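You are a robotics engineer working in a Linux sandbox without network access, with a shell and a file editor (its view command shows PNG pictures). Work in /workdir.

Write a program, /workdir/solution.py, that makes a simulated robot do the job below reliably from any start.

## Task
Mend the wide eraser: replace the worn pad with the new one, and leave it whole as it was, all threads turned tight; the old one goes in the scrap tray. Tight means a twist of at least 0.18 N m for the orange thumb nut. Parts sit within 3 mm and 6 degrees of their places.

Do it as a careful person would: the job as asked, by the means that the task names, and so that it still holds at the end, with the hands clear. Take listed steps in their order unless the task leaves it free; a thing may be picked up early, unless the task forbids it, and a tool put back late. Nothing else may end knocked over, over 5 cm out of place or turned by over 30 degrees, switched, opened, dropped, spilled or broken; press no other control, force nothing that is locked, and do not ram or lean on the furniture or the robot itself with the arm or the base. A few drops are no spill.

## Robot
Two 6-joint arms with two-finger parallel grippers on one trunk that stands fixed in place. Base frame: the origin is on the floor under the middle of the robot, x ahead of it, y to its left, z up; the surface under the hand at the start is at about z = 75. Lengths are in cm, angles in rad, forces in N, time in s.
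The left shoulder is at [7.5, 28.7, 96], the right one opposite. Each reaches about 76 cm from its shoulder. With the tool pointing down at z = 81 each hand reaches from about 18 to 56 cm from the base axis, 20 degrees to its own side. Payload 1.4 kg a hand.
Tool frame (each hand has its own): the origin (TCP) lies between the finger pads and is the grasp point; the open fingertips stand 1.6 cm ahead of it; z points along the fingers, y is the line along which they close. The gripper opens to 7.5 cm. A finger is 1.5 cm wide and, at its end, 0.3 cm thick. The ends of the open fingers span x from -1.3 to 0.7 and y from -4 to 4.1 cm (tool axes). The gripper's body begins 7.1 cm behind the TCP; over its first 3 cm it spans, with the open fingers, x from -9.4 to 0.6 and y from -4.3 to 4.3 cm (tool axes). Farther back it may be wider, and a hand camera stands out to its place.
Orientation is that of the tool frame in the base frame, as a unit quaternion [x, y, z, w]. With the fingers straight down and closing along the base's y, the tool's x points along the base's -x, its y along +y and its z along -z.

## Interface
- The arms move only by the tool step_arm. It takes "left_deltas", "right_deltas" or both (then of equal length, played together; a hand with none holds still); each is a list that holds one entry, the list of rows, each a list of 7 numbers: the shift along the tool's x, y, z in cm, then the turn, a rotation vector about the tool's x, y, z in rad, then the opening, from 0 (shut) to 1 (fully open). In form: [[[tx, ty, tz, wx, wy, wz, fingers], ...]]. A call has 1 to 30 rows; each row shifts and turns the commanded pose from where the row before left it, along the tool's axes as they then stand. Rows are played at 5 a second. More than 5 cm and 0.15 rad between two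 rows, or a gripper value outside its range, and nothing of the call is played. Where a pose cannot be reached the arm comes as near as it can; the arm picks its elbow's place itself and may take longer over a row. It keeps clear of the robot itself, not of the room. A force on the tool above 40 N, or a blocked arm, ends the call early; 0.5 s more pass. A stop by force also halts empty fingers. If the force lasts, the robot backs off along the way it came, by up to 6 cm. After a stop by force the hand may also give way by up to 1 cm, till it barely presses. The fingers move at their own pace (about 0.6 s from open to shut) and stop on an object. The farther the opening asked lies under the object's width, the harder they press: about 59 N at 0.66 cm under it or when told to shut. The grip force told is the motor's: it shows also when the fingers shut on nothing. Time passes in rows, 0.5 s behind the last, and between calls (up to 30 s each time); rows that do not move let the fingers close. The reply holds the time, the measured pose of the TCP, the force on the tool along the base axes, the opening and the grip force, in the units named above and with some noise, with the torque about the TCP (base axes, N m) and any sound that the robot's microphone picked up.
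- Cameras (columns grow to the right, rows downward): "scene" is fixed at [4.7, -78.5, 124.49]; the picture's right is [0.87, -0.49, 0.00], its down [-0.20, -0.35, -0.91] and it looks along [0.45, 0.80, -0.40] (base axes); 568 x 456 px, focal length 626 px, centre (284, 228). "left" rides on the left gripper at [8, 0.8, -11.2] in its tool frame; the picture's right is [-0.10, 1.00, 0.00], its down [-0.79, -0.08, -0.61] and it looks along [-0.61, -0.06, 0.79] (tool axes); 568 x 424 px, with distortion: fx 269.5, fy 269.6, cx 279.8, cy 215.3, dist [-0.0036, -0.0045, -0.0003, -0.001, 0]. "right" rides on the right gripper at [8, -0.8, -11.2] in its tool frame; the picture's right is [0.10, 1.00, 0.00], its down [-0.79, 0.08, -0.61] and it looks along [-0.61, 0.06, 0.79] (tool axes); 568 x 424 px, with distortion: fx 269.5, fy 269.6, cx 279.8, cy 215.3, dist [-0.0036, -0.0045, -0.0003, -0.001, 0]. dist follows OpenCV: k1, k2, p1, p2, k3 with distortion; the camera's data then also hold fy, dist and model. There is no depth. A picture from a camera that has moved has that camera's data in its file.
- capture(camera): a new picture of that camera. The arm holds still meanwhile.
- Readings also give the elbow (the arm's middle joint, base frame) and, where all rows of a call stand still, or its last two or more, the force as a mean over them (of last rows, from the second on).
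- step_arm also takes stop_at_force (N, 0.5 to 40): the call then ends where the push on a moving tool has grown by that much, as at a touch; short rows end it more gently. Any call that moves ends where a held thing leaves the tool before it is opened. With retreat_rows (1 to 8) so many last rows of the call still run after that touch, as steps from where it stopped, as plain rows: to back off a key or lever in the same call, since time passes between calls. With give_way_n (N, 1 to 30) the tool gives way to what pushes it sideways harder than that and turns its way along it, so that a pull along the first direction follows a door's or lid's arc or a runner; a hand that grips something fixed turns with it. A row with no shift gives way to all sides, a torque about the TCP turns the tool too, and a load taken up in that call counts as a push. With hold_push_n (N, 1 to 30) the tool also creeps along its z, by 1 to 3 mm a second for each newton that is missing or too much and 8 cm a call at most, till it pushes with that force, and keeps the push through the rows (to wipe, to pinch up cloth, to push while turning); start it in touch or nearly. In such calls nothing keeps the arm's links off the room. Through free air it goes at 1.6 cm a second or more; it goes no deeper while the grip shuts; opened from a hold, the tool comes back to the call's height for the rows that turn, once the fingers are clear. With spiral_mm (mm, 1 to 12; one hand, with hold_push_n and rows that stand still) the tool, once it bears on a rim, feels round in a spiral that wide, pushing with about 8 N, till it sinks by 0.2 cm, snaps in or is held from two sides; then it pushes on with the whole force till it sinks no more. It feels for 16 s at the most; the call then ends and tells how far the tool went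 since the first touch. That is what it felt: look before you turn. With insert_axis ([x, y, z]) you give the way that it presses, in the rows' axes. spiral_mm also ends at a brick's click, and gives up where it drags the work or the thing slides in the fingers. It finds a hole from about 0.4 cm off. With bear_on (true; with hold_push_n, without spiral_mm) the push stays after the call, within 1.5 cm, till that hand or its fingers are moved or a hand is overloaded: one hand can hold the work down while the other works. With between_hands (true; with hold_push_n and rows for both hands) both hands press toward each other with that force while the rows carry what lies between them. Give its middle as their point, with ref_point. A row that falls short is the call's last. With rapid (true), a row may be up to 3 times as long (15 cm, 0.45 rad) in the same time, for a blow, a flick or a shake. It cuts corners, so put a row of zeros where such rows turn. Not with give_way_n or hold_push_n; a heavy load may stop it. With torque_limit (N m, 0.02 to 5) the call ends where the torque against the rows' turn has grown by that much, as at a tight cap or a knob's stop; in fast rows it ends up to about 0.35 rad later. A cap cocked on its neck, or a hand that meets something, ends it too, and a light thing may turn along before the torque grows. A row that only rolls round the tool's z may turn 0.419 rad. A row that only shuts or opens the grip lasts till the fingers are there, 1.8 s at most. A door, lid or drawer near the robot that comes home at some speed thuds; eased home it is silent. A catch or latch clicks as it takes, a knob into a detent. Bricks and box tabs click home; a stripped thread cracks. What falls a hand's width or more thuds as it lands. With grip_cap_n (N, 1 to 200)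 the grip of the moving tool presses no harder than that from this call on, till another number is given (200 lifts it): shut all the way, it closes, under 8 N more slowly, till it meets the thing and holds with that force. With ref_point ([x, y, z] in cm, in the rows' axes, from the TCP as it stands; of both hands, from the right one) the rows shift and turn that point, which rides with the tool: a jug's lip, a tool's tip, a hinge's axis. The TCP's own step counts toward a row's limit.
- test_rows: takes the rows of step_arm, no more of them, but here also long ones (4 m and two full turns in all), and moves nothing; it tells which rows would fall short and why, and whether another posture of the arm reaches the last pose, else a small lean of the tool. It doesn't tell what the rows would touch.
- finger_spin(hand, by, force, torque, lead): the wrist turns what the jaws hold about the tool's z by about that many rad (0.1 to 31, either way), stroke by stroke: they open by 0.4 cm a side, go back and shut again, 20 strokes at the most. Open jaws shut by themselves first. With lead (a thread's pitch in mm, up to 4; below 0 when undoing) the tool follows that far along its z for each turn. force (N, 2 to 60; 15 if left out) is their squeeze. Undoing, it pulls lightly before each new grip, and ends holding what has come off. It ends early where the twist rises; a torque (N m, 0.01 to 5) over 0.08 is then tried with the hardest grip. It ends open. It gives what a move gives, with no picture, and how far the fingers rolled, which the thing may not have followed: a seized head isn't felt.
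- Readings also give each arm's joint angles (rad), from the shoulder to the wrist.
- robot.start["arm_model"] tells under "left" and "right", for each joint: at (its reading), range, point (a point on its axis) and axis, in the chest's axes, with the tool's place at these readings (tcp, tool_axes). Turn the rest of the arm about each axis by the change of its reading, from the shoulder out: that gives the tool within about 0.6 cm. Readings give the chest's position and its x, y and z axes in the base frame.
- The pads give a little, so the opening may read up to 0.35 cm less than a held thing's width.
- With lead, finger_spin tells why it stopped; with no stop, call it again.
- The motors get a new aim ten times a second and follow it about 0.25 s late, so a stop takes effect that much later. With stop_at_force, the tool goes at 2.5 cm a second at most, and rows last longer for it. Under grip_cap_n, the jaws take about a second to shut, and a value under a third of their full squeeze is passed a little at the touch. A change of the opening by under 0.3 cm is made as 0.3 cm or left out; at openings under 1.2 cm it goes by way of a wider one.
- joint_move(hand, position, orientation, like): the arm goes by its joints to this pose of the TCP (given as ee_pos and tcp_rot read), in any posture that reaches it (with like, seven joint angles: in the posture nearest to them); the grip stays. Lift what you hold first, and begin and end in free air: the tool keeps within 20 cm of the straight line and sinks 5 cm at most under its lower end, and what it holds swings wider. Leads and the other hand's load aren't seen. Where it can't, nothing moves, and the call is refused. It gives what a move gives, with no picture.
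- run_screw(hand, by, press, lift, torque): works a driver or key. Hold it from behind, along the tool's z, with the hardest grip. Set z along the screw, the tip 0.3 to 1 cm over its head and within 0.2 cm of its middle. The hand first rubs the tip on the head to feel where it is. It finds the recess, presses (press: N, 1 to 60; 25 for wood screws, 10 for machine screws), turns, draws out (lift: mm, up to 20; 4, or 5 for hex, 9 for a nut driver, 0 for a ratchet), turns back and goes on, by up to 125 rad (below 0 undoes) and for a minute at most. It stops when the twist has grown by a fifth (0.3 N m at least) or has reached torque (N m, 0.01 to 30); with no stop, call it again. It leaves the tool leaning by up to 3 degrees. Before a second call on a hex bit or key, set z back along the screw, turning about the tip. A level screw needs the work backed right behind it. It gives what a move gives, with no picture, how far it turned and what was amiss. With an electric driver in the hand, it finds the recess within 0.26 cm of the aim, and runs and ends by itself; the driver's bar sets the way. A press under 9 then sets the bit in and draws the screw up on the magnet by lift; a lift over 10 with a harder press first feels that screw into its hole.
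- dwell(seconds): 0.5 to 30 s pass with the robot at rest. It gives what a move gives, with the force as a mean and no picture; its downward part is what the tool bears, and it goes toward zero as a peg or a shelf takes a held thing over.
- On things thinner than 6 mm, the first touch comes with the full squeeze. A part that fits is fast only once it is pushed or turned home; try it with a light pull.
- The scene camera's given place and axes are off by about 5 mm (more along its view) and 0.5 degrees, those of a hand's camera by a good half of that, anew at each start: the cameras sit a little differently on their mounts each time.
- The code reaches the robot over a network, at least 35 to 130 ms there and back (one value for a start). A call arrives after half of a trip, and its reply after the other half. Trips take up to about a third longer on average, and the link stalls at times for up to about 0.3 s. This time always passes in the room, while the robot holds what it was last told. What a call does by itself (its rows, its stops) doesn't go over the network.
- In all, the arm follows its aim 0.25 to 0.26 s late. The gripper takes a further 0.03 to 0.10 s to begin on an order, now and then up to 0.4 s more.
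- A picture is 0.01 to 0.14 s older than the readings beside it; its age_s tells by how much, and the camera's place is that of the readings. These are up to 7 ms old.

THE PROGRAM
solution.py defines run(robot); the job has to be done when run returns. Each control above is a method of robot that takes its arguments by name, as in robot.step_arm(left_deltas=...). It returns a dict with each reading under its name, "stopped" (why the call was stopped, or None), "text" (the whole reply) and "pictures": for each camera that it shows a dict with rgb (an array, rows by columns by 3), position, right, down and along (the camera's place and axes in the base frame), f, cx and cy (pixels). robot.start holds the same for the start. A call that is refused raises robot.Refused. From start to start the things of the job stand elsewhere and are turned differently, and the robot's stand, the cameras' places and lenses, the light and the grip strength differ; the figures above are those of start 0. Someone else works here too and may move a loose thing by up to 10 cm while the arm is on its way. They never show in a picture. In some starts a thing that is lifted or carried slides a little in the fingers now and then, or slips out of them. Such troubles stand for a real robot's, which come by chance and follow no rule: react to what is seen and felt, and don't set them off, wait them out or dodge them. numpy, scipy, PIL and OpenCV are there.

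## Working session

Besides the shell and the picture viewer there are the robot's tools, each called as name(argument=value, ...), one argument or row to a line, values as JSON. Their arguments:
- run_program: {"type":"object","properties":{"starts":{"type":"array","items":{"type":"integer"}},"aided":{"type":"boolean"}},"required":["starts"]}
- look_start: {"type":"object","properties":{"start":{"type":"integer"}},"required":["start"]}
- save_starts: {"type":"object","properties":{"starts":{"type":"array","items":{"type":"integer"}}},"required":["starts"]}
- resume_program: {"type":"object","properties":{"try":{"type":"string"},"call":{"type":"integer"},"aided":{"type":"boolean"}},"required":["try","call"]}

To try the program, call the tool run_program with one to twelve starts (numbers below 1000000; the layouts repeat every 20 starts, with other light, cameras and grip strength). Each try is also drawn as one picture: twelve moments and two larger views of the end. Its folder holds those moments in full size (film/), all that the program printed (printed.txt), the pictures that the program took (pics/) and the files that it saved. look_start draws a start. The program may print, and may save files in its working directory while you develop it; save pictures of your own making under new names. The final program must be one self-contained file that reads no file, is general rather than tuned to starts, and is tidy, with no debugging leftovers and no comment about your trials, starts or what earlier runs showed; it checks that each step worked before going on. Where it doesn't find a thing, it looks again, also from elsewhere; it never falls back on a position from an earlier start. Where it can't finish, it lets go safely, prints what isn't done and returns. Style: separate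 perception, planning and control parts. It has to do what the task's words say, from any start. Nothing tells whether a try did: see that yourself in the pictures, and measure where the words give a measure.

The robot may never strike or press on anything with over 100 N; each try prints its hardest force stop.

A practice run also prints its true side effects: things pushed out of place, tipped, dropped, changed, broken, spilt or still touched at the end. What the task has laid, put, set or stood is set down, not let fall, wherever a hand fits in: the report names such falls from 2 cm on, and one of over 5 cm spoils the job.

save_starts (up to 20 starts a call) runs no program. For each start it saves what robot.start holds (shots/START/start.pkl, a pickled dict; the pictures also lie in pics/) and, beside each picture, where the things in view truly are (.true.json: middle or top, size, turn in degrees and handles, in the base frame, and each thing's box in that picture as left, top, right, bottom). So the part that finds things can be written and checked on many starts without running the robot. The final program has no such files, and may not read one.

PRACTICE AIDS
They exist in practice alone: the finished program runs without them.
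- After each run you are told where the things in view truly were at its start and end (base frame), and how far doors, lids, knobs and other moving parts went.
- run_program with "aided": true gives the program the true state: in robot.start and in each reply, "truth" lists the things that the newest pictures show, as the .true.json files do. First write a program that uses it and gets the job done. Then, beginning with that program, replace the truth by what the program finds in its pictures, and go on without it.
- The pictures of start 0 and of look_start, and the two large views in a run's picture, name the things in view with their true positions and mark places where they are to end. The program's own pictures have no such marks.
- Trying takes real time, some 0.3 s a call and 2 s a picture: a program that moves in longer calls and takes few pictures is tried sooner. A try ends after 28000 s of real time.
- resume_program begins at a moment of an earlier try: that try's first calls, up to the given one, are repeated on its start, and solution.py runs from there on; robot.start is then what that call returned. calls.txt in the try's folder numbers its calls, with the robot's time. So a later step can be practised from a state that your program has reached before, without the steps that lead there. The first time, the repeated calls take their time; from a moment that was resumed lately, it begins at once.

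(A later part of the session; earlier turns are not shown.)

```bash
cd /workdir; cat src/i_skills.py src/k_job.py
```

```text
# ======================================================================================
# Control: looking for things, taking them up and putting them down
# ======================================================================================

HOVER = 4.5
PECKS = np.array([(0, 0), (0, 0), (1, 0), (-1, 0), (0, 1), (0, -1), (2, 0), (-2, 0), (1, 1), (-1, -1), (1, -1), (-1, 1)])


class Handler:
    """Handles the things with both hands, and looks before and after each step."""

    def __init__(self, world):
        self.world, self.planner = world, Planner(world)
        self.arms = {side: Arm(self.planner, side) for side in SIDES}

    def use(self, side):
        """One arm, once the other is out of its way."""
        for other in self.arms.values():
            if other.side != side:
                other.rest()
        return self.arms[side]

    def viewings(self, point, distance, count, sides=SIDES):
        """Take pictures of a point from up to count different sides, and pause after each."""
        used = []
        for side, tool in self.planner.viewpoints(point, distance, sides):
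            if len(used) < count and all(abs(wrap(heading_of(tool) - heading)) > 0.7 for heading in used):
                arm = self.use(side)
                if arm.can_take(tool):
                    used.append(heading_of(tool))
                    arm.travel(tool, FULL_OPENING)
                    self.world.look(side)
                    yield

    def find(self, thing):
        """With empty hands, look for a thing (with BODY, the eraser) where it last was, and then all over the board."""
        world = self.world
        for other in world.things:
            self.set_down(other)
        last = thing.placed if thing is not BODY else world.eraser if world.eraser_known else None
        sides = [world.missed_by] if thing is BODY and world.missed_by else SIDES
        spots = [] if last is None else [(np.array([*last[:2, 3], BOARD_Z]), 24.0, 2, sides)]
        spots += [(apply(world.board, (along, 0, 0))[0], 32.0, 2) for along in (-12, 12, -28, 28, 0)]
        for spot in spots:
            if any(world.eraser_in_view if thing is BODY else world.follow(thing) for _ in self.viewings(*spot)):
                return
        raise Setback(f"the {(thing if thing is BODY else thing.kind).name} is nowhere to be seen")

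    def sight(self, arm, thing):
        """Look at a thing that should be in view."""
        self.world.look(arm.side)
        if thing is BODY or thing.holder == "eraser":
            if self.world.missed_by:
                raise Setback("the eraser is not where it was")
        elif self.world.follow(thing) is False:
            self.world.lose(thing)
            raise Setback(f"the {thing.kind.name} is not where it was")

    def hover(self, arm, thing, tool_for, jaws=None):
        """Bring the hand to a pose that is tied to a thing, and look whether that is still where it was."""
        planned = tool_for()
        arm.travel(planned, jaws)
        self.sight(arm, thing)
        self.expect(planned, tool_for())

    def align(self, arm, thing, tool_for, within, tries):
        """Correct the hand till it is, as seen, within so much to the side and in height."""
        for _ in range(tries):
            planned = tool_for()
            if arm.is_at(planned, *within):
                return
            arm.settle(planned, *within)
            self.sight(arm, thing)
            self.expect(planned, tool_for())

    @staticmethod
    def expect(planned, needed):
        change = to_twist(inv(planned) @ needed)
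        if norm(change[:3]) > 2.5 or norm(change[3:]) > 0.2:
            raise Setback("a thing lies elsewhere than was planned for")

    def choose(self, thing, goals):
        """The easiest way to bring a thing to one of goals that the robot can take, or None."""
        for move in self.planner.moves(thing, goals)[:12]:
            arm = self.use(move.side)
            if arm.can_take(self.world.pose_of(thing) @ move.grip) and arm.can_take(move.goal @ move.grip):
                return move
        return None

    def pick(self, thing, move):
        arm, world, kind, built_in = self.use(move.side), self.world, thing.kind, thing.holder == "eraser"

        def grip(height=0.1 * built_in + 0.2 * thing.perched):
            return raised(world.pose_of(thing) @ move.grip, height)

        self.hover(arm, thing, lambda: grip(HOVER), opening_for(kind))
        self.align(arm, thing, lambda: grip(HOVER), (0.5, 1.0), 2)
        self.align(arm, thing, grip, (0.14, 0.09), 3)
        arm.set_jaws(0.0, kind.squeeze)
        if not -0.45 < arm.opening - kind.width_in(move.grip) < 0.06:
            arm.set_jaws(opening_for(kind))
            raise Setback(f"the fingers did not get the {kind.name}")
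        placed, low = thing.placed, arm.tool
        lift = 1.8 if thing.lies_flat else max(BOARD_Z + self.entry(thing) - world.pose_of(thing)[2, 3], 1.0) + 1.3
        world.grasped(thing, move.side, move.grip)
        world.estimate.loosen_eraser(0.1, 0.008)
        world.look(move.side)
        earlier = inv(world.camera()) @ world.eraser
        world.estimate.loosen_eraser(0.1, 0.008)
        arm.creep(raised(arm.tool, lift))
        if not built_in:
            world.look(move.side)
        elif world.look_after_lift(move.side, earlier):
            arm.creep(raised(low, -0.2))
            self.let_go(arm, thing, "eraser", placed)
            world.estimate.loosen_eraser(1.0, 0.1)
            raise Stuck(f"the eraser came up with the {kind.name}")
        arm.recentre()

    def let_go(self, arm, thing, holder, placed, doubt=None):
        thing.put(holder, placed, doubt)
        arm.set_jaws(opening_for(thing.kind))
        arm.rise(HOVER)

    def put(self, thing, move, base=None):
        """Set the held thing down on the board, or in base."""
        arm = self.arms[move.side]
        within_base = move.goal if base is None else inv(base.placed) @ move.goal

        def tool(height):
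            return raised((within_base if base is None else base.placed @ within_base) @ inv(thing.placed), height)

        if base is None:
            arm.travel(tool(1.4))
            self.world.look(move.side)
        else:
            self.hover(arm, base, lambda: tool(HOVER))
        arm.creep(tool(-0.4 if base is None else -0.7), 0.5)
        landed = self.world.pose_of(thing)
        self.let_go(arm, thing, "board", flat(*landed[:2, 3], move.goal[2, 3], yaw_of(landed)), ON_BOARD)
        self.world.look(move.side)
        if self.world.follow(thing) is False:
            self.world.lose(thing)

    def set_down(self, thing):
        """Be rid of a held thing: at a free place, or else on whatever lies under it."""
        if thing.holder not in SIDES:
            return
        arm, move = self.arms[thing.holder], self.choose(thing, self.planner.parking_goals(thing))
        if move:
            return self.put(thing, move)
        arm.creep(raised(arm.tool, -self.planner.terrain(0.0).headroom(self.world.pose_of(thing), underside(thing.kind))))
        self.let_go(arm, thing, None, self.world.pose_of(thing))

    @staticmethod
    def entry(thing):
        """The height over the eraser's underside at which a part first meets what takes it."""
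        return FRAME_SEAT if thing.kind in (NEW_PAD, WORN_PAD) else STUD_TOP

    def insert(self, thing, move):
        """Lower the held part into its seat.

        Where it lands on the rim, it is lifted and tried a little aside, with a lead against the way that it strayed."""
        arm, world, entry = self.arms[move.side], self.world, self.entry(thing)
        seat = NUT_FREE if thing.kind is NUT else thing.seat[2, 3]
        yaw = yaw_of(inv(world.eraser) @ move.goal)
        yaw, lead = yaw if thing.kind.round else np.pi * round(yaw / np.pi), np.zeros(3)

        def tool(height, aside=(0, 0)):
            aimed = world.eraser @ flat(thing.seat[0, 3], 0, height, yaw) @ inv(thing.placed)
            return pose(rot(Z * heading_of(aimed)) @ [*aside, 0]) @ aimed

        def height():
            return (inv(world.eraser) @ world.pose_of(thing))[2, 3]

        self.hover(arm, BODY, lambda: tool(STUD_TOP + 1.5))
        self.align(arm, BODY, lambda: tool(STUD_TOP + 0.65), (0.08, 0.25), 3)
        for aside in PECKS * (0.11 if entry < STUD_TOP else 0.17):
            self.align(arm, BODY, lambda: pose(lead) @ tool(entry + 0.55, aside), (0.06, 0.25), 3)
            for depth in sorted({max(entry - 1.1, seat - 0.45), seat - 0.45}, reverse=True):
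                if height() > depth + 0.5:
                    arm.creep(pose(lead) @ tool(depth, aside), 0.35)
                if height() > depth + 0.68:
                    break
            world.estimate.loosen_eraser(0.1, 0.008)
            self.sight(arm, BODY)
            if height() < seat + 0.22:
                return self.let_go(arm, thing, "eraser", shift(thing.seat[0, 3], 0, seat))
            strayed = place_of(world.pose_of(thing)) - place_of(tool(height(), aside) @ thing.placed)
            lead = np.clip(lead - 0.45 * strayed, -0.2, 0.2)
            arm.creep(raised(arm.tool, entry + 0.8 - height()))
            world.estimate.loosen_eraser(0.1, 0.008)
            self.sight(arm, BODY)
        self.set_down(thing)
        raise Setback(f"the {thing.kind.name} did not go into its seat")

    def offsets(self, thing):
        """How a part lies against its place: in the newest picture, and then from other sides."""
        yield self.world.offset_from_seat(thing)
        for _ in self.viewings(place_of(self.world.pose_of(thing)), 19.0, 3):
            yield self.world.offset_from_seat(thing)

    def sits(self, thing):
        """Whether a part is seen in its place on the eraser; if it lies askew, that is noted."""
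        askew = None
        for off in self.offsets(thing):
            if is_slight(off, 0.42):
                return True
            askew = askew if off is None else off
        if askew is None:
            self.world.lose(thing)
        else:
            thing.put("board", self.world.pose_of(thing) @ askew, PERCHED)
        return False


def is_slight(off, height):
    return off is not None and norm(off[:2, 3]) < 0.3 and abs(off[2, 3]) < height and tilt_of(off) < 0.1


# ======================================================================================
# The job
# ======================================================================================

ATTEMPTS = 7


class Job:
    """Takes the eraser apart, changes the pad and builds it up again."""

    def __init__(self, robot):
        self.world = World(Link(robot))
        self.handler = Handler(self.world)
        self.planner = self.handler.planner

    def steps(self):
        world = self.world
        nuts, washers = (list(zip(("first", "second"), things)) for things in (world.nuts, world.washers))
        steps = [("find the eraser, the new pad and the tray", self.survey)]
        steps += [(f"take off the {end} nut", self.unscrew, nut) for end, nut in nuts]
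        steps += [(f"take off the {end} washer", self.park, washer) for end, washer in washers[::-1]]
        steps += [("take off the frame", self.park, world.frame), ("put the worn pad in the scrap tray", self.scrap),
                  ("seat the new pad", self.seat, world.new_pad), ("check the outer pads", self.check_outer_pads),
                  ("put on the frame", self.seat, world.frame)]
        steps += [(f"put on the {end} washer", self.seat, washer) for end, washer in washers]
        for end, nut in nuts[::-1]:
            steps += [(f"put on the {end} nut", self.seat, nut), (f"tighten the {end} nut", self.tighten, nut)]
        return steps + [("check the mended eraser", self.inspect)]

    def run(self):
        steps = self.steps()
        while steps and self.persist(*steps[0]):
            steps.pop(0)
        self.leave()
        print("Not done: " + "; ".join(step[0] for step in steps) if steps else "The eraser is mended.")

    def persist(self, name, step, *arguments):
        """Try a step several times; a refused call or a fit that breaks down is a setback like any other."""
        for _ in range(ATTEMPTS):
            try:
                step(*arguments)
                return True
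            except (Setback, self.world.link.robot.Refused, ValueError) as setback:
                print(f"While trying to {name}: {setback}.")
                self.planner.mishaps += [(side, self.world.tool(side)) for side in SIDES]
        return False

    def find_lost(self):
        """Look for what is not where it was; with a full hand, only for what cannot wait."""
        world = self.world
        if world.missed_by:
            self.handler.find(BODY)
        for thing in world.things:
            if thing.holder is None and (thing is world.tray or not any(map(world.held_by, SIDES))):
                self.handler.find(thing)

    def survey(self):
        world = self.world
        for camera in (*SIDES, "scene"):
            world.look(camera)
            world.map_board()
            for thing in (world.tray, world.new_pad):
                if world.eraser_known and thing.holder is None:
                    world.follow(thing)
        if not world.eraser_known:
            self.handler.find(BODY)
        for thing in (world.new_pad, world.tray):
            thing.doubt = JUST_FOUND
            self.handler.find(thing)
            world.map_board()

    def unscrew(self, nut):
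        self.find_lost()
        if nut.holder == "eraser" and nut.placed[2, 3] < NUT_FREE:
            Spanner(self.handler, nut).undo()
        try:
            self.park(nut)
        except Stuck:
            nut.placed = shift(nut.seat[0, 3], 0, NUT_FREE - 0.2 * THREAD_PITCH)
            raise

    def take_up(self, thing, goals_for):
        """Get a thing into a hand that can bring it to one of its goals, by way of the board if need be."""
        for _ in range(4):
            self.find_lost()
            goals = goals_for(thing)
            move = self.handler.choose(thing, goals)
            stopover = None if move else self.handler.choose(thing, self.planner.relay_goals(thing, goals))
            if not move and not stopover:
                break
            if thing.holder not in SIDES:
                self.handler.pick(thing, move or stopover)
            if move:
                return move
            self.handler.put(thing, stopover)
        if thing.holder == "board":
            self.world.lose(thing)
        raise Setback(f"no hand can bring the {thing.kind.name} to its place")

    def park(self, thing):
        self.find_lost()
        if not thing.lies_flat:
            self.planner.reserve_for(self.world.frame)
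            self.handler.put(thing, self.take_up(thing, self.planner.parking_goals))

    def scrap(self):
        world, pad = self.world, self.world.worn_pad
        self.find_lost()
        if not world.in_tray(pad):
            self.handler.put(pad, self.take_up(pad, lambda _: self.planner.tray_goals()), world.tray)
        if not world.in_tray(pad):
            raise Setback("the worn pad is not seen in the tray")

    def seat(self, thing):
        self.handler.insert(thing, self.take_up(thing, self.planner.seat_goals))
        self.world.look(self.world.eye)
        if not self.handler.sits(thing):
            raise Setback(f"the {thing.kind.name} does not sit right")

    def check_outer_pads(self):
        for pad in self.world.outer_pads:
            if pad.holder != "eraser" or not self.handler.sits(pad):
                self.seat(pad)

    def tighten(self, nut):
        self.find_lost()
        twist = Spanner(self.handler, nut).do_up()
        if twist < TWIST_ENOUGH:
            raise Setback(f"the nut has taken only {twist:.2f} N m")
        nut.seated()
        self.world.look(self.world.eye)
        if not any(is_slight(off, 0.3) for off in self.handler.offsets(nut)):
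            raise Setback("the nut is not seen to have gone down")

    def inspect(self):
        world = self.world
        unseen = [*world.nuts, world.frame, world.new_pad, *world.outer_pads]
        for part in (world.new_pad, *world.nuts):
            for _ in self.handler.viewings(place_of(world.pose_of(part)), 19.0, 2):
                unseen = [thing for thing in unseen if not is_slight(world.offset_from_seat(thing), 0.3)]
                if not unseen:
                    return
        raise Setback(f"the {unseen[0].kind.name} is not seen in its place")

    def leave(self):
        """Set down what a hand still holds, and take both hands away."""
        for side, arm in self.handler.arms.items():
            thing = self.world.held_by(side)
            if thing:
                self.persist(f"set down the {thing.kind.name}", self.handler.set_down, thing)
            self.persist(f"take the {side} hand away", arm.rest)


def run(robot):
    Job(robot).run()
```

```bash
cd /workdir; cat src/b_tparts.py src/h_control.py
```

```text
# ======================================================================================
# Perception: the things of the job, each with its origin in the middle of its underside
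# ======================================================================================

BOARD_Z, BOARD_SIZE = 75.9, (76.0, 32.0)
STUD_X, STUD_TOP, PAD_PITCH = 10.0, 5.8, 4.7
PAD_SEAT, FRAME_SEAT, WASHER_SEAT, NUT_SEAT, NUT_FREE = 2.2, 2.6, 3.4, 4.2, 4.8
THREAD_PITCH = 0.1
TRAY_FLOOR = 0.4
FULL_OPENING = 7.5
POCKETS = (-PAD_PITCH, 0.0, PAD_PITCH)
STUDS = (-STUD_X, STUD_X)


def body_solids():
    pockets = [Box("blue", 4.1, 4.96, PAD_SEAT - 0.1, FRAME_SEAT, x) for x in POCKETS]
    label = Box("unknown", 9.4, 6.06, 0.0, 1.7)
    return [Box("blue", 23.55, 5.98, 0.1, PAD_SEAT, rounding=0.27), label,
            Box("blue", 14.1, 5.5, PAD_SEAT - 0.1, FRAME_SEAT, hollows=pockets),
            *[Cylinder("blue", 0.9, PAD_SEAT, FRAME_SEAT, x) for x in STUDS],
            *[Cylinder("steel", 0.3, FRAME_SEAT, STUD_TOP - 0.07, x) for x in STUDS]]


def pad_solids(felt, x=0.0, z=0.0):
    return [Box("plate", 4.0, 4.8, z, z + 0.41, x), Bevelled(felt, 3.2, 3.79, z + 0.4, z + 3.07, 0.19, x)]


def frame_solids(x=0.0, z=0.0):
    windows = [Box("steel", 3.35, 3.95, z, z + 0.8, x + along) for along in POCKETS]
    holes = [Cylinder("steel", 0.39, z, z + 0.8, x + along) for along in STUDS]
    return [Box("steel", 23.24, 5.35, z, z + 0.8, x, hollows=windows + holes)]


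def washer_solids(x=0.0, z=0.0):
    return [Cylinder("brass", 1.073, z, z + 0.79, x, [Cylinder("brass", 0.37, z, z + 0.79, x)])]


def nut_solids(x=0.0, z=0.0):
    return [Cylinder("orange", radius, z + foot, z + top, x, [Cylinder("orange", 0.3, z + foot, z + top, x)])
            for radius, foot, top in ((1.293, 0.44, 1.5), (0.95, 0.0, 0.44))]


def tray_solids():
    return [Box("red", 15.1, 13.0, 0.0, 3.0, rounding=0.35, hollows=[Box("red", 14.0, 12.0, TRAY_FLOOR, 3.0)])]


@dataclass(frozen=True)
class Kind:
    """What a thing looks like and how it is gripped."""
    name: str
    build: object
    size: tuple
    shades: tuple
    symmetry: float
    across: float = 0.0
    tip_height: float = 0.0
    squeeze: float = 0.0
    crosswise: float = 0.0

    @functools.lru_cache(maxsize=None)
    def solids(self, *shifted):
        return self.build(*shifted)

    @property
    def round(self):
        return self.symmetry < 1

    def width_in(self, grip):
        return self.crosswise if self.crosswise and abs(grip[0, 1]) > 0.7 else self.across


BODY = Kind("eraser", body_solids, (23.6, 6.0, 2.6), ("blue", "orange", "worn"), np.pi)
TRAY = Kind("scrap tray", tray_solids, (15.0, 13.0, 3.0), ("red",), np.pi)
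NEW_PAD = Kind("new pad", functools.partial(pad_solids, "felt"), (4.0, 4.8, 3.1), ("grey",), np.pi, 3.85, 1.1, 15.0, 3.27)
WORN_PAD = Kind("worn pad", functools.partial(pad_solids, "worn"), (4.0, 4.8, 3.1), ("worn", "grey"), np.pi, 3.85, 1.1, 15.0, 3.27)
FRAME = Kind("frame", frame_solids, (23.2, 5.3, 0.8), ("grey",), np.pi, 5.3, 0.1, 200.0)
WASHER = Kind("washer", washer_solids, (2.2, 2.2, 0.8), ("brass", "wood"), np.pi / 12, 2.2, 0.1, 20.0)
NUT = Kind("nut", nut_solids, (2.6, 2.6, 1.5), ("orange",), np.pi / 12, 2.6, 0.4, 25.0)

PLINTH_EDGE, PLINTH_TOP = 16.2, 86.1
PLINTH = [Box("unknown", 2 * PLINTH_EDGE, 88.0, BOARD_Z, PLINTH_TOP)]

FINGER_EDGE = np.array([(0.72, 2.29, -5.05), (0.67, 1.51, -3.05), (0.64, 0.69, -0.95), (0.64, 0.49, 0.35),
                        (0.64, 0.26, 1.53), (0.64, 0.0, 1.53), (-0.45, 0.0, 1.53), (-1.56, 0.0, 0.35),
                        (-2.80, 0.0, -1.55), (-3.88, 0.0, -3.25)])


def finger_outline(opening):
    """The fingers' silhouette as their own camera sees it, in the tool's frame."""
    edges = []
    for side in (1, -1):
        corners = (FINGER_EDGE + Y * opening / 2) * [1, side, 1]
        edges += [along_line(a, b, min(0.25, norm(b - a) / 3), 0.03) for a, b in zip(corners, corners[1:])]
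    points, tangents = joined(edges)
    return Outline(points, tangents, np.full((len(points), 2), MATERIALS.index("finger")))


@functools.lru_cache(maxsize=None)
def gripper_solids(opening):
    """What a gripper hides, with a little to spare, in the tool's frame."""
    tip = [(0.75, -0.05, 1.7), (0.75, 0.38, 1.7), (-0.6, -0.05, 1.7), (-0.6, 0.38, 1.7), (-1.7, -0.05, 0.35),
           (0.75, -0.05, -1.0), (0.75, 0.8, -1.0), (-2.6, -0.05, -1.0)]
    wing = [(0.75, -0.05, -0.9), (0.75, 0.8, -0.9), (-2.5, -0.05, -0.9), (0.9, 2.5, -5.2), (1.0, 2.5, -6.4),
            (1.0, -0.05, -6.4), (-6.2, -0.05, -6.4)]
    fingers = [hull((np.array(corners) + Y * opening / 2) * [1, side, 1]) for corners in (tip, wing) for side in (1, -1)]
    return [*fingers, Box("unknown", 10.6, 9.0, -24.0, -5.7, x=-4.3)]


# ======================================================================================
# Control: one arm
# ======================================================================================


class Setback(Exception):
    """A step did not work out; it may be tried anew."""


class Stuck(Setback):
    """A part did not come off."""


class Arm:
    """Moves one hand to poses that it is truly to have.

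    A slight shake of the joints frees them from their friction, so that they end where they are sent."""

    SHAKE = np.array([0.6, 1.0, -0.8, 0.8, 0.8, 0.8]) / 1000
    SETTLING = (9, -9, 7, -5, 0)
    TOUCH = 4.5

    def __init__(self, planner, side):
        self.planner, self.world, self.link, self.side = planner, planner.world, planner.world.link, side
        self.aim, self.jaws = self.link.reading(side), FULL_OPENING
        self.fell_short = False

    @property
    def tool(self):
        return self.world.tool(self.side)

    @property
    def opening(self):
        return self.link.read(self.side, "opening")

    def joints(self, tool):
        return self.planner.joints(self.side, tool)

    def is_at(self, tool, aside, upright=None):
        miss = place_of(self.tool @ PINCH) - place_of(tool @ PINCH)
        return norm(miss[:2]) < aside and abs(miss[2]) < (upright or aside)

    def rows(self, steps, stretch):
        """Rows for steps, which are joint angles (None to stay) with an opening, and the pose they end at."""
        rows, last = [], self.aim
        for joints, jaws in steps:
            end = last if joints is None else tool_at(self.side, joints)
            twist = to_twist(inv(last) @ end)
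            count = int(max(norm(twist[:3]) / 4.9, norm(twist[3:]) / 0.145) / stretch) + 1
            poses = [between(last, end, k / count) for k in range(count + 1)]
            rows += [[*to_twist(inv(a) @ b).round(6).tolist(), jaws / FULL_OPENING] for a, b in zip(poses, poses[1:])]
            last = end
        return rows, last

    def reaches(self, angles):
        """For each of some sets of joint angles, whether the robot finds nothing of itself in the way."""
        lead = np.linspace(joints_for(self.side, self.aim)[0], angles[0], 5)[1:-1]
        rows, _ = self.rows([(joints, self.jaws) for joints in [*lead, *angles]], 100)
        short = re.search(r"fall short: row ([\d, ]+)", self.link.ask("test_rows", **{f"{self.side}_deltas": [rows]}))
        numbers = re.findall(r"\d+", short[1]) if short else []
        return np.array([str(len(lead) + k + 1) not in numbers for k in range(len(angles))])

    def can_take(self, tool):
        return self.reaches([self.joints(raised(tool, height)) for height in (2.0, -0.7)]).all()

    def play(self, steps, **options):
        rows, self.aim = self.rows(steps, 3 if options.get("rapid") else 1)
        self.fell_short = False
        for first in range(0, len(rows), 30):
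            reply = self.link.call("step_arm", **{f"{self.side}_deltas": [rows[first:first + 30]]}, **options)
            self.fell_short = "out of reach" in reply["text"]
            if reply["stopped"] or self.fell_short:
                self.aim = self.link.reading(self.side)
                break
        self.jaws = steps[-1][1]
        self.check_hold()
        if reply["stopped"]:
            raise Setback(f"the {self.side} hand was stopped: {reply['stopped']}")

    def check_hold(self):
        thing = self.world.held_by(self.side)
        if thing and (self.opening < 0.6 * thing.kind.across or "left the tool" in (self.link.reply["stopped"] or "")):
            self.world.lose(thing)
            raise Setback(f"the {thing.kind.name} slipped out of the fingers")

    def follow(self, path, shakes, jaws=None):
        """Go along poses with a shake for each; shakes that are left over are done at the last pose."""
        angles = [self.joints(tool) for tool in path]
        angles += angles[-1:] * (len(shakes) - len(path))
        openings = [self.jaws if jaws is None or k < len(path) // 2 else jaws for k in range(len(angles))]
        self.play([(joints + shake * self.SHAKE, opening) for joints, shake, opening in zip(angles, shakes, openings)])

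    def recentre(self):
        """In free air, what is left between command and reading is mostly an error of the command."""
        reading = self.link.reading(self.side)
        self.aim = between(self.aim, reading, 0.5 if norm(place_of(self.aim) - place_of(reading)) < 0.35 else 0.8)

    def travel(self, end, jaws=None):
        """Go through free air, over all that stands in the way."""
        if self.jaws < self.opening - 0.1 and not self.world.held_by(self.side):
            self.set_jaws(min(self.opening + 1.8, FULL_OPENING))
        for _ in range(2):
            path = self.planner.route(self.side, end, max(self.opening, jaws or 0)) or [end]
            self.follow(path, [0] * len(path) + list(self.SETTLING), jaws)
            self.recentre()
            if not self.fell_short or self.is_at(end, 1.0):
                return
        raise Setback(f"the {self.side} hand cannot reach where it should")

    def settle(self, end, aside, upright):
        """Go straight to a pose nearby, in free air, and do so again while the hand ends too far off."""
        for _ in range(4):
            path = self.planner.glide(self.side, self.tool, end, 0.8)[1:]
            self.follow(path, [5 * (-1) ** k for k in range(len(path) - 1, 0, -1)] + list(self.SETTLING))
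            if self.link.read(self.side, "wrist_force")[2] > self.TOUCH:
                if self.is_at(end, 0.6, 0.35):
                    return
                raise Setback(f"the {self.side} hand has met something")
            self.recentre()
            if self.is_at(end, aside, upright):
                return

    def creep(self, end, step=0.4):
        """Go straight and slowly toward a pose that may lie a little beyond what the hand meets."""
        path = self.planner.glide(self.side, self.tool, end, step)[1:]
        self.follow(path, [6 * (-1) ** k for k in range(len(path), 0, -1)] + [5, -3, 0])

    def rise(self, height):
        path = self.planner.glide(self.side, self.tool, raised(self.tool, height), 1.2)[1:]
        self.follow(path, [0] * len(path))

    def set_jaws(self, opening, squeeze=200.0):
        self.play([(None, opening)], grip_cap_n=squeeze)

    def rest(self):
        if not self.is_at(self.planner.rest_pose(self.side), 5.0):
            self.travel(self.planner.rest_pose(self.side), FULL_OPENING)
```

```bash
cd /workdir; cat src/f_world.py
```

```text
# ======================================================================================
# Perception: what is known of the room
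# ======================================================================================


class Link:
    """The way to the robot; it keeps the newest readings."""

    def __init__(self, robot):
        self.robot, self.reply = robot, robot.start

    def call(self, control, **arguments):
        self.reply = getattr(self.robot, control)(**arguments)
        return self.reply

    def ask(self, control, **arguments):
        return getattr(self.robot, control)(**arguments)["text"]

    def picture(self, camera):
        return self.robot.capture(camera=camera)["pictures"][camera]

    def read(self, side, name):
        return self.reply[f"{side}_{name}"]

    def reading(self, side):
        return pose(self.read(side, "ee_pos"), Rotation.from_quat(self.read(side, "tcp_rot")).as_matrix())


@dataclass(eq=False)
class Thing:
    """A thing with its pose on what holds it: the eraser, the board, a hand, or None if unknown."""
    kind: Kind
    seat: np.ndarray = None
    holder: str = None
    placed: np.ndarray = None
    doubt: np.ndarray = None

    def put(self, holder, placed, doubt=None):
        self.holder, self.placed, self.doubt = holder, placed, doubt

    def seated(self):
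        self.put("eraser", self.seat)
        return self

    @property
    def perched(self):
        """Whether it lies loose on or against other things."""
        return self.holder == "board" and self.doubt is PERCHED

    @property
    def lies_flat(self):
        return self.holder == "board" and not self.perched


@dataclass
class Match:
    """A fit together with what the estimate had expected of it."""
    fit: Fit
    guess: np.ndarray
    slopes: np.ndarray
    doubt: np.ndarray

    @property
    def change(self):
        return to_twist(inv(self.guess) @ self.fit.placed)

    @property
    def surprise(self):
        return np.sqrt(self.change @ np.linalg.solve(self.doubt, self.change))


ON_BOARD = doubt_of(0.5, 0.03, 0.004, 0.06)
JUST_FOUND = doubt_of(1.0, 0.03, 0.004, 0.25)
PERCHED = doubt_of(0.4, 0.25, 0.07, 0.08)
IN_JAWS = np.diag(np.square([0.15, 0.03, 0.13, 0.005, 0.015, 0.005]))
SLID_IN_JAWS = np.diag(np.square([0.15, 0.03, 0.1, 0.005, 0.08, 0.005]))
PINCH = shift(z=1.1)


class World:
    """Follows the hands, the eraser and its parts through the pictures."""

    def __init__(self, link):
        self.link, self.estimate = link, Estimate()
        self.nuts = [Thing(NUT, shift(x, 0, NUT_SEAT)).seated() for x in STUDS]
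        self.washers = [Thing(WASHER, shift(x, 0, WASHER_SEAT)).seated() for x in STUDS]
        self.outer_pads = [Thing(NEW_PAD, shift(x, 0, PAD_SEAT)).seated() for x in POCKETS[::2]]
        self.frame = Thing(FRAME, shift(z=FRAME_SEAT)).seated()
        self.worn_pad, self.new_pad = Thing(WORN_PAD, shift(z=PAD_SEAT)).seated(), Thing(NEW_PAD, shift(z=PAD_SEAT))
        self.tray = Thing(TRAY)
        self.things = [*self.nuts, *self.washers, *self.outer_pads, self.frame, self.worn_pad, self.new_pad, self.tray]
        self.board, self.ground = None, np.zeros(GRID.shape[:2])
        self.eraser_known = self.eraser_in_view = False
        self.missed_by = None
        self.tints, self.mounts = {}, {}
        self.view = self.eye = None
        for side in SIDES:
            self.estimate.tie_to_reading(side, link.reading(side))
            self.mounts[side] = self.find_mount(side)

    def find_mount(self, side):
        """Where a camera truly sits on its hand, from how it sees the fingers."""
        view = self.develop(side, self.link.reply["pictures"][side])
        told = inv(self.link.reading(side)) @ view.camera
        outline = finger_outline(self.link.read(side, "opening"))
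        fit = fit_outline(view, lambda _: outline, inv(told), carried(doubt_of(0.3, 0.3, 0.004, 0.004), inv(told)), 20)
        return inv(fit.placed) if fit.score > 0.5 else told

    def develop(self, camera, picture):
        self.view, self.eye = View(picture, self.tints.get(camera)), camera
        self.tints.setdefault(camera, self.view.board_tint)
        return self.view

    def tool(self, side, state=None):
        return self.estimate.true_tool(side, self.link.reading(side), state)

    def camera(self, state=None):
        """The true pose of the camera that took the newest picture."""
        return self.tool(self.eye, state) @ self.mounts[self.eye] if self.eye in SIDES else self.view.camera

    @property
    def eraser(self):
        return self.estimate.eraser()

    def held_by(self, side):
        return next((thing for thing in self.things if thing.holder == side), None)

    def pose_of(self, thing):
        if thing.holder in SIDES:
            return self.tool(thing.holder) @ thing.placed
        return self.eraser @ thing.placed if thing.holder == "eraser" else thing.placed

    def lose(self, thing):
        """It is no longer known where a thing is, only where it last was."""
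        thing.put(None, self.pose_of(thing))

    def eraser_solids(self, without=()):
        parts = [thing for thing in self.things if thing.holder == "eraser" and thing not in without]
        return BODY.solids() + [solid for part in parts for solid in part.kind.solids(*part.placed[[0, 2], 3].round(1))]

    def bodies(self, without=(), hands=True):
        """All that is known to be there, as (solids, pose) pairs."""
        bodies = [(thing.kind.solids(), self.pose_of(thing)) for thing in self.things
                  if thing not in without and (thing.holder == "board" or hands and thing.holder in SIDES)]
        if self.eraser_known and BODY not in without:
            bodies.append((self.eraser_solids(without), self.eraser))
        if hands:
            bodies += [(gripper_solids(round(self.link.read(side, "opening"), 1)), self.tool(side)) for side in SIDES]
            bodies.append((PLINTH, np.eye(4)))
        return bodies

    def hiding(self, *without):
        """What may hide a thing in the newest picture, in its camera's frame."""
        back = inv(self.camera())
        return [(solids, back @ placed) for solids, placed in self.bodies(without)]

    def match(self, solids, place, doubt, others, **options):
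        """Fit solids that should lie at place(state), give or take doubt."""
        guess, slopes = self.estimate.linearise(lambda state: inv(self.camera(state)) @ place(state))
        doubt = doubt + slopes @ self.estimate.doubt @ slopes.T
        if self.eye not in SIDES:
            doubt = doubt + doubt_of(0.8, 0.6, 0.01, 0.01)
        return Match(best_fit(self.view, solids, guess, doubt, others, **options), guess, slopes, doubt)

    def take_in(self, match):
        self.estimate.absorb(match.slopes, match.doubt, match.change, match.fit.doubt)

    def look(self, camera):
        """Take a picture and learn from it where the hand, what it holds and the eraser are."""
        self.study(camera, self.link.picture(camera))

    def study(self, camera, picture):
        self.develop(camera, picture)
        if camera in SIDES:
            self.estimate.age(camera, self.link.reading(camera))
            self.follow_held()
        self.eraser_in_view = self.follow_eraser() if self.eraser_known else self.find_eraser(0.58)
        if self.eraser_in_view:
            self.eraser_known, self.missed_by = True, None
        for thing in self.things:
            if camera in SIDES and thing.holder == "board" and self.shows_bare_board_for(thing) and self.follow(thing) is False:
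                self.lose(thing)

    def shows_bare_board_for(self, thing):
        spots = np.mgrid[-1:1:9j, -1:1:9j, 0:1].reshape(3, -1).T * (np.array(thing.kind.size) / 2 + 0.6)
        seen = apply(inv(self.camera()) @ thing.placed, spots)
        pixels, distances = self.view.project(seen), norm(seen, axis=1)
        if seen[:, 2].min() < 5 or distances.max() > 35 or not self.view.holds(pixels).all():
            return False
        bare = is_shade(self.view.shades[tuple(pixels.astype(int).T[::-1])], "board")
        return (bare & (cast(self.hiding(thing), unit(seen)).min(axis=0) > distances)).mean() > 0.96

    def match_eraser(self, **options):
        return self.match(self.eraser_solids(), self.estimate.eraser, 1e-8 * np.eye(6), self.hiding(BODY), **options)

    def follow_eraser(self):
        """Tells whether the eraser shows clearly; if it is not quite where it was, it is sought more widely."""
        self.estimate.loosen_eraser(0.02, 0.001)
        match, before = self.match_eraser(tries=4), copy.deepcopy(self.estimate)
        score, support, spread = match.fit.score, match.fit.support, np.sqrt(np.trace(match.doubt[:2, :2]))
        if score < 0.56 and support > 90:
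            self.estimate.loosen_eraser(0.7, 0.06)
            wider = self.match_eraser(tries=12)
            if wider.fit.score > max(score + 0.08, 0.52) and wider.fit.support > 70:
                self.take_in(wider)
                return True
            self.estimate.restore(before)
        if score < 0.52 and support > 30 and self.find_eraser(max(score + 0.12, 0.52)):
            return True
        if score > np.interp(spread, (0.3, 0.7, 1.5), (0.36, 0.44, 0.55)) and support > 30:
            self.take_in(match)
            return True
        if self.eye in SIDES and support > 100 and (score < 0.3 or spread > 0.8):
            self.missed_by = self.eye
        return False

    def find_eraser(self, least):
        """Search the whole picture for a fit of the eraser that scores at least so much."""
        before, found = copy.deepcopy(self.estimate), []
        for place in likely_places(self.view, self.camera(), BODY, self.hiding(BODY), 2):
            for along in (0.0, -2.0, 2.0):
                half_turns = np.round((yaw_of(before.eraser()) - yaw_of(place)) / np.pi)
                self.estimate.set_eraser(place @ flat(along, 0, 0, np.pi * half_turns), 1.5, 0.1)
                match = self.match_eraser(tries=4)
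                if match.fit.score > least and match.fit.support > 120:
                    self.take_in(match)
                    found.append((match.fit, copy.deepcopy(self.estimate)))
                self.estimate.restore(before)
        if not found:
            return False
        fit, afresh = max(found, key=lambda entry: entry[0].merit)
        match = self.match_eraser(tries=0, start=fit.placed) if self.eraser_known else None
        if match and match.fit.score > fit.score - 0.04 and match.surprise < 4.5:
            self.take_in(match)
        else:
            self.estimate.restore(afresh)
            self.estimate.loosen_eraser(0.3, 0.01)
            self.estimate.loosen_feet(0.5 * self.eraser_known)
        return True

    def glimpse_turn(self, side, tool):
        """How far the eraser has turned under a hand that is bent by a load and held near tool; None if unclear."""
        self.develop(side, self.link.picture(side))
        guess = inv(tool @ self.mounts[side]) @ self.eraser
        doubt = carried(doubt_of(0.15, 0.15, 0.03, 0.06), inv(tool @ PINCH) @ self.eraser)
        fit = best_fit(self.view, self.eraser_solids(), guess, doubt, self.hiding(BODY), 0.55, 12)
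        return yaw_of(inv(guess) @ fit.placed) if fit.score > 0.42 else None

    def look_after_lift(self, side, earlier):
        """Like look; but it tells if the eraser has come up too, that is, still shows as it did earlier."""
        picture, held = self.link.picture(side), self.held_by(side)
        self.develop(side, picture)
        doubt = carried(doubt_of(0.15, 0.15, 0.07, 0.03), inv(held.placed) @ self.mounts[side] @ earlier)
        hanging = best_fit(self.view, self.eraser_solids(), earlier, doubt, self.hiding(BODY), tries=4)
        risen = (self.camera() @ hanging.placed @ held.seat)[2, 3] - (self.eraser @ held.seat)[2, 3]
        if risen > 0.6 and hanging.support > 60 and hanging.score > max(self.match_eraser(tries=4).fit.score + 0.1, 0.4):
            return True
        self.study(side, picture)
        return False

    def grasped(self, thing, side, grip):
        """The jaws have centred and squared a thing, which was to be gripped with the tool at grip."""
        off = to_twist(inv(self.tool(side) @ PINCH) @ self.pose_of(thing) @ grip @ PINCH) * [1, 0, 1, 0, 1, 0]
        grasp = PINCH @ from_twist(off) @ inv(grip @ PINCH)
        thing.put(side, grasp, carried(IN_JAWS, inv(PINCH) @ grasp))

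    def follow_held(self):
        """Refine how a thing lies in the fingers; only a clearly better fit tells that it has slid."""
        thing, mount = self.held_by(self.eye), self.mounts[self.eye]
        if thing is None:
            return
        down = np.append(self.tool(self.eye)[2, :3] * [1, 0, 1], np.zeros(3))
        firm, slid = (thing.doubt + carried(doubt, inv(PINCH) @ thing.placed)
                      for doubt in (IN_JAWS / 50, SLID_IN_JAWS + 0.5 ** 2 * np.outer(down, down)))
        guess, others = inv(mount) @ thing.placed, self.hiding(thing)
        fit = best_fit(self.view, thing.kind.solids(), guess, firm, others, tries=0)
        wider = best_fit(self.view, thing.kind.solids(), guess, slid, others, 0.7, 12) if fit.score < 0.7 else fit
        if wider.score > max(fit.score + 0.13, 0.55) and wider.merit > fit.merit and Match(wider, guess, None, slid).surprise < 4:
            fit = wider
        if fit.score > 0.42:
            thing.placed, thing.doubt = mount @ fit.placed, fit.doubt

    def follow(self, thing):
        """Find a loose thing in the newest picture: where it was, or else anywhere.

        Tells whether it shows; None means that its place is hidden."""
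        kind, others = thing.kind, self.hiding(thing)

        def best(places, doubt, least, tries=4):
            matches = [self.match(kind.solids(), lambda _, place=place: place, doubt, others, tries=tries) for place in places]
            matches = [match for match in matches if match.fit.score >= least and match.fit.support > 14 + 4 * kind.size[0]
                       and not self.has_twin_at(thing, self.camera() @ match.fit.placed)]
            return max(matches, key=lambda match: match.fit.merit, default=None)

        match = best([thing.placed], thing.doubt, 0.0) if thing.holder == "board" else None
        if thing.holder == "board" and not match:
            return None
        if not match or match.fit.score < 0.55:
            match = best(self.places_for(thing, others), JUST_FOUND, max(0.56, match.fit.score + 0.1 if match else 0)) or match
        if thing.holder is None and thing.placed is not None and thing is not self.tray:
            perch = best(self.perches_for(thing), PERCHED, 0.3, 0)
            perch = perch and best([self.camera() @ perch.fit.placed], PERCHED, 0.52, 8)
            if perch and (not match or perch.fit.merit > 1.25 * match.fit.merit):
                match = perch
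        if not match or match.fit.score < 0.42:
            return False
        self.note_place(thing, match)
        return True

    def has_twin_at(self, thing, placed):
        """Whether another thing of the same shape is known to lie at a pose."""
        twins = [other for other in self.things if other is not thing and other.holder and other.kind.size == thing.kind.size]
        return any(norm(place_of(self.pose_of(twin)) - place_of(placed)) < 0.75 * thing.kind.size[0] for twin in twins)

    def places_for(self, thing, others):
        places = likely_places(self.view, self.camera(), thing.kind, others)
        turns = (0.0,) if thing.kind.round or thing.kind is FRAME else (0.0, np.pi / 2)
        return [place @ turn(Z * by) for place in places for by in turns if self.over_edge(place_of(place)) < 1]

    def perches_for(self, thing):
        terrain = Terrain(self.bodies([thing], hands=False), None, 0.0)
        height = NUT_FREE if thing.kind is NUT else thing.seat[2, 3]
        seats = [self.eraser @ shift(x, 0, height) for x in (STUDS if thing.kind.round else [thing.seat[0, 3]])]
        return seats + likely_perches(self.view, self.camera(), thing.kind, terrain, thing.placed)

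    def note_place(self, thing, match):
        if thing is not self.tray and match.fit.score > 0.55:
            self.take_in(match)
        seen = self.camera() @ match.fit.placed
        if thing.placed is not None:
            change = yaw_of(seen) - yaw_of(thing.placed)
            seen = seen @ turn(Z * ((0 if thing.kind.round else wrap(change, np.pi)) - change))
        floor = self.floor_under(thing, seen)
        if thing is self.tray or self.eye not in SIDES or seen[2, 3] < floor + 0.6 and tilt_of(seen) < 0.12:
            thing.put("board", flat(*seen[:2, 3], floor, yaw_of(seen)), ON_BOARD)
        else:
            thing.put("board", seen, PERCHED)

    def floor_under(self, thing, placed):
        inside = thing is not self.tray and self.tray.holder and (np.abs((inv(self.tray.placed) @ placed)[:2, 3]) < (7, 6)).all()
        return BOARD_Z + TRAY_FLOOR if inside else BOARD_Z

    def in_tray(self, thing):
        return thing.lies_flat and self.floor_under(thing, thing.placed) > BOARD_Z

    def offset_from_seat(self, thing):
        """How a part that should be on the eraser lies against its place, or None if it does not show there."""
        doubt = doubt_of(0.03, 0.25, 0.01, 0.04) if thing.kind.round else doubt_of(0.1, 0.2, 0.05, 0.04)
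        fit = self.match(thing.kind.solids(), lambda state: self.estimate.eraser(state) @ thing.placed, doubt,
                         self.hiding(thing), enough=0.75).fit
        if fit.score < 0.5 or fit.support < 12:
            return None
        return inv(self.eraser @ thing.placed) @ self.camera() @ fit.placed

    def map_board(self):
        shades = seen_from_above(self.view, self.camera(), 0.0, self.hiding())
        self.ground += 1.0 * is_shade(shades, "board") - is_shade(shades, "wood") - 0.3 * is_shade(shades, "grey")
        self.board = board_place(np.clip(self.ground, -1, 1))

    def over_edge(self, points):
        """How far points lie outside the board."""
        return (np.abs(apply(inv(self.board), points)[..., :2]) - np.array(BOARD_SIZE) / 2).max(axis=-1)
```

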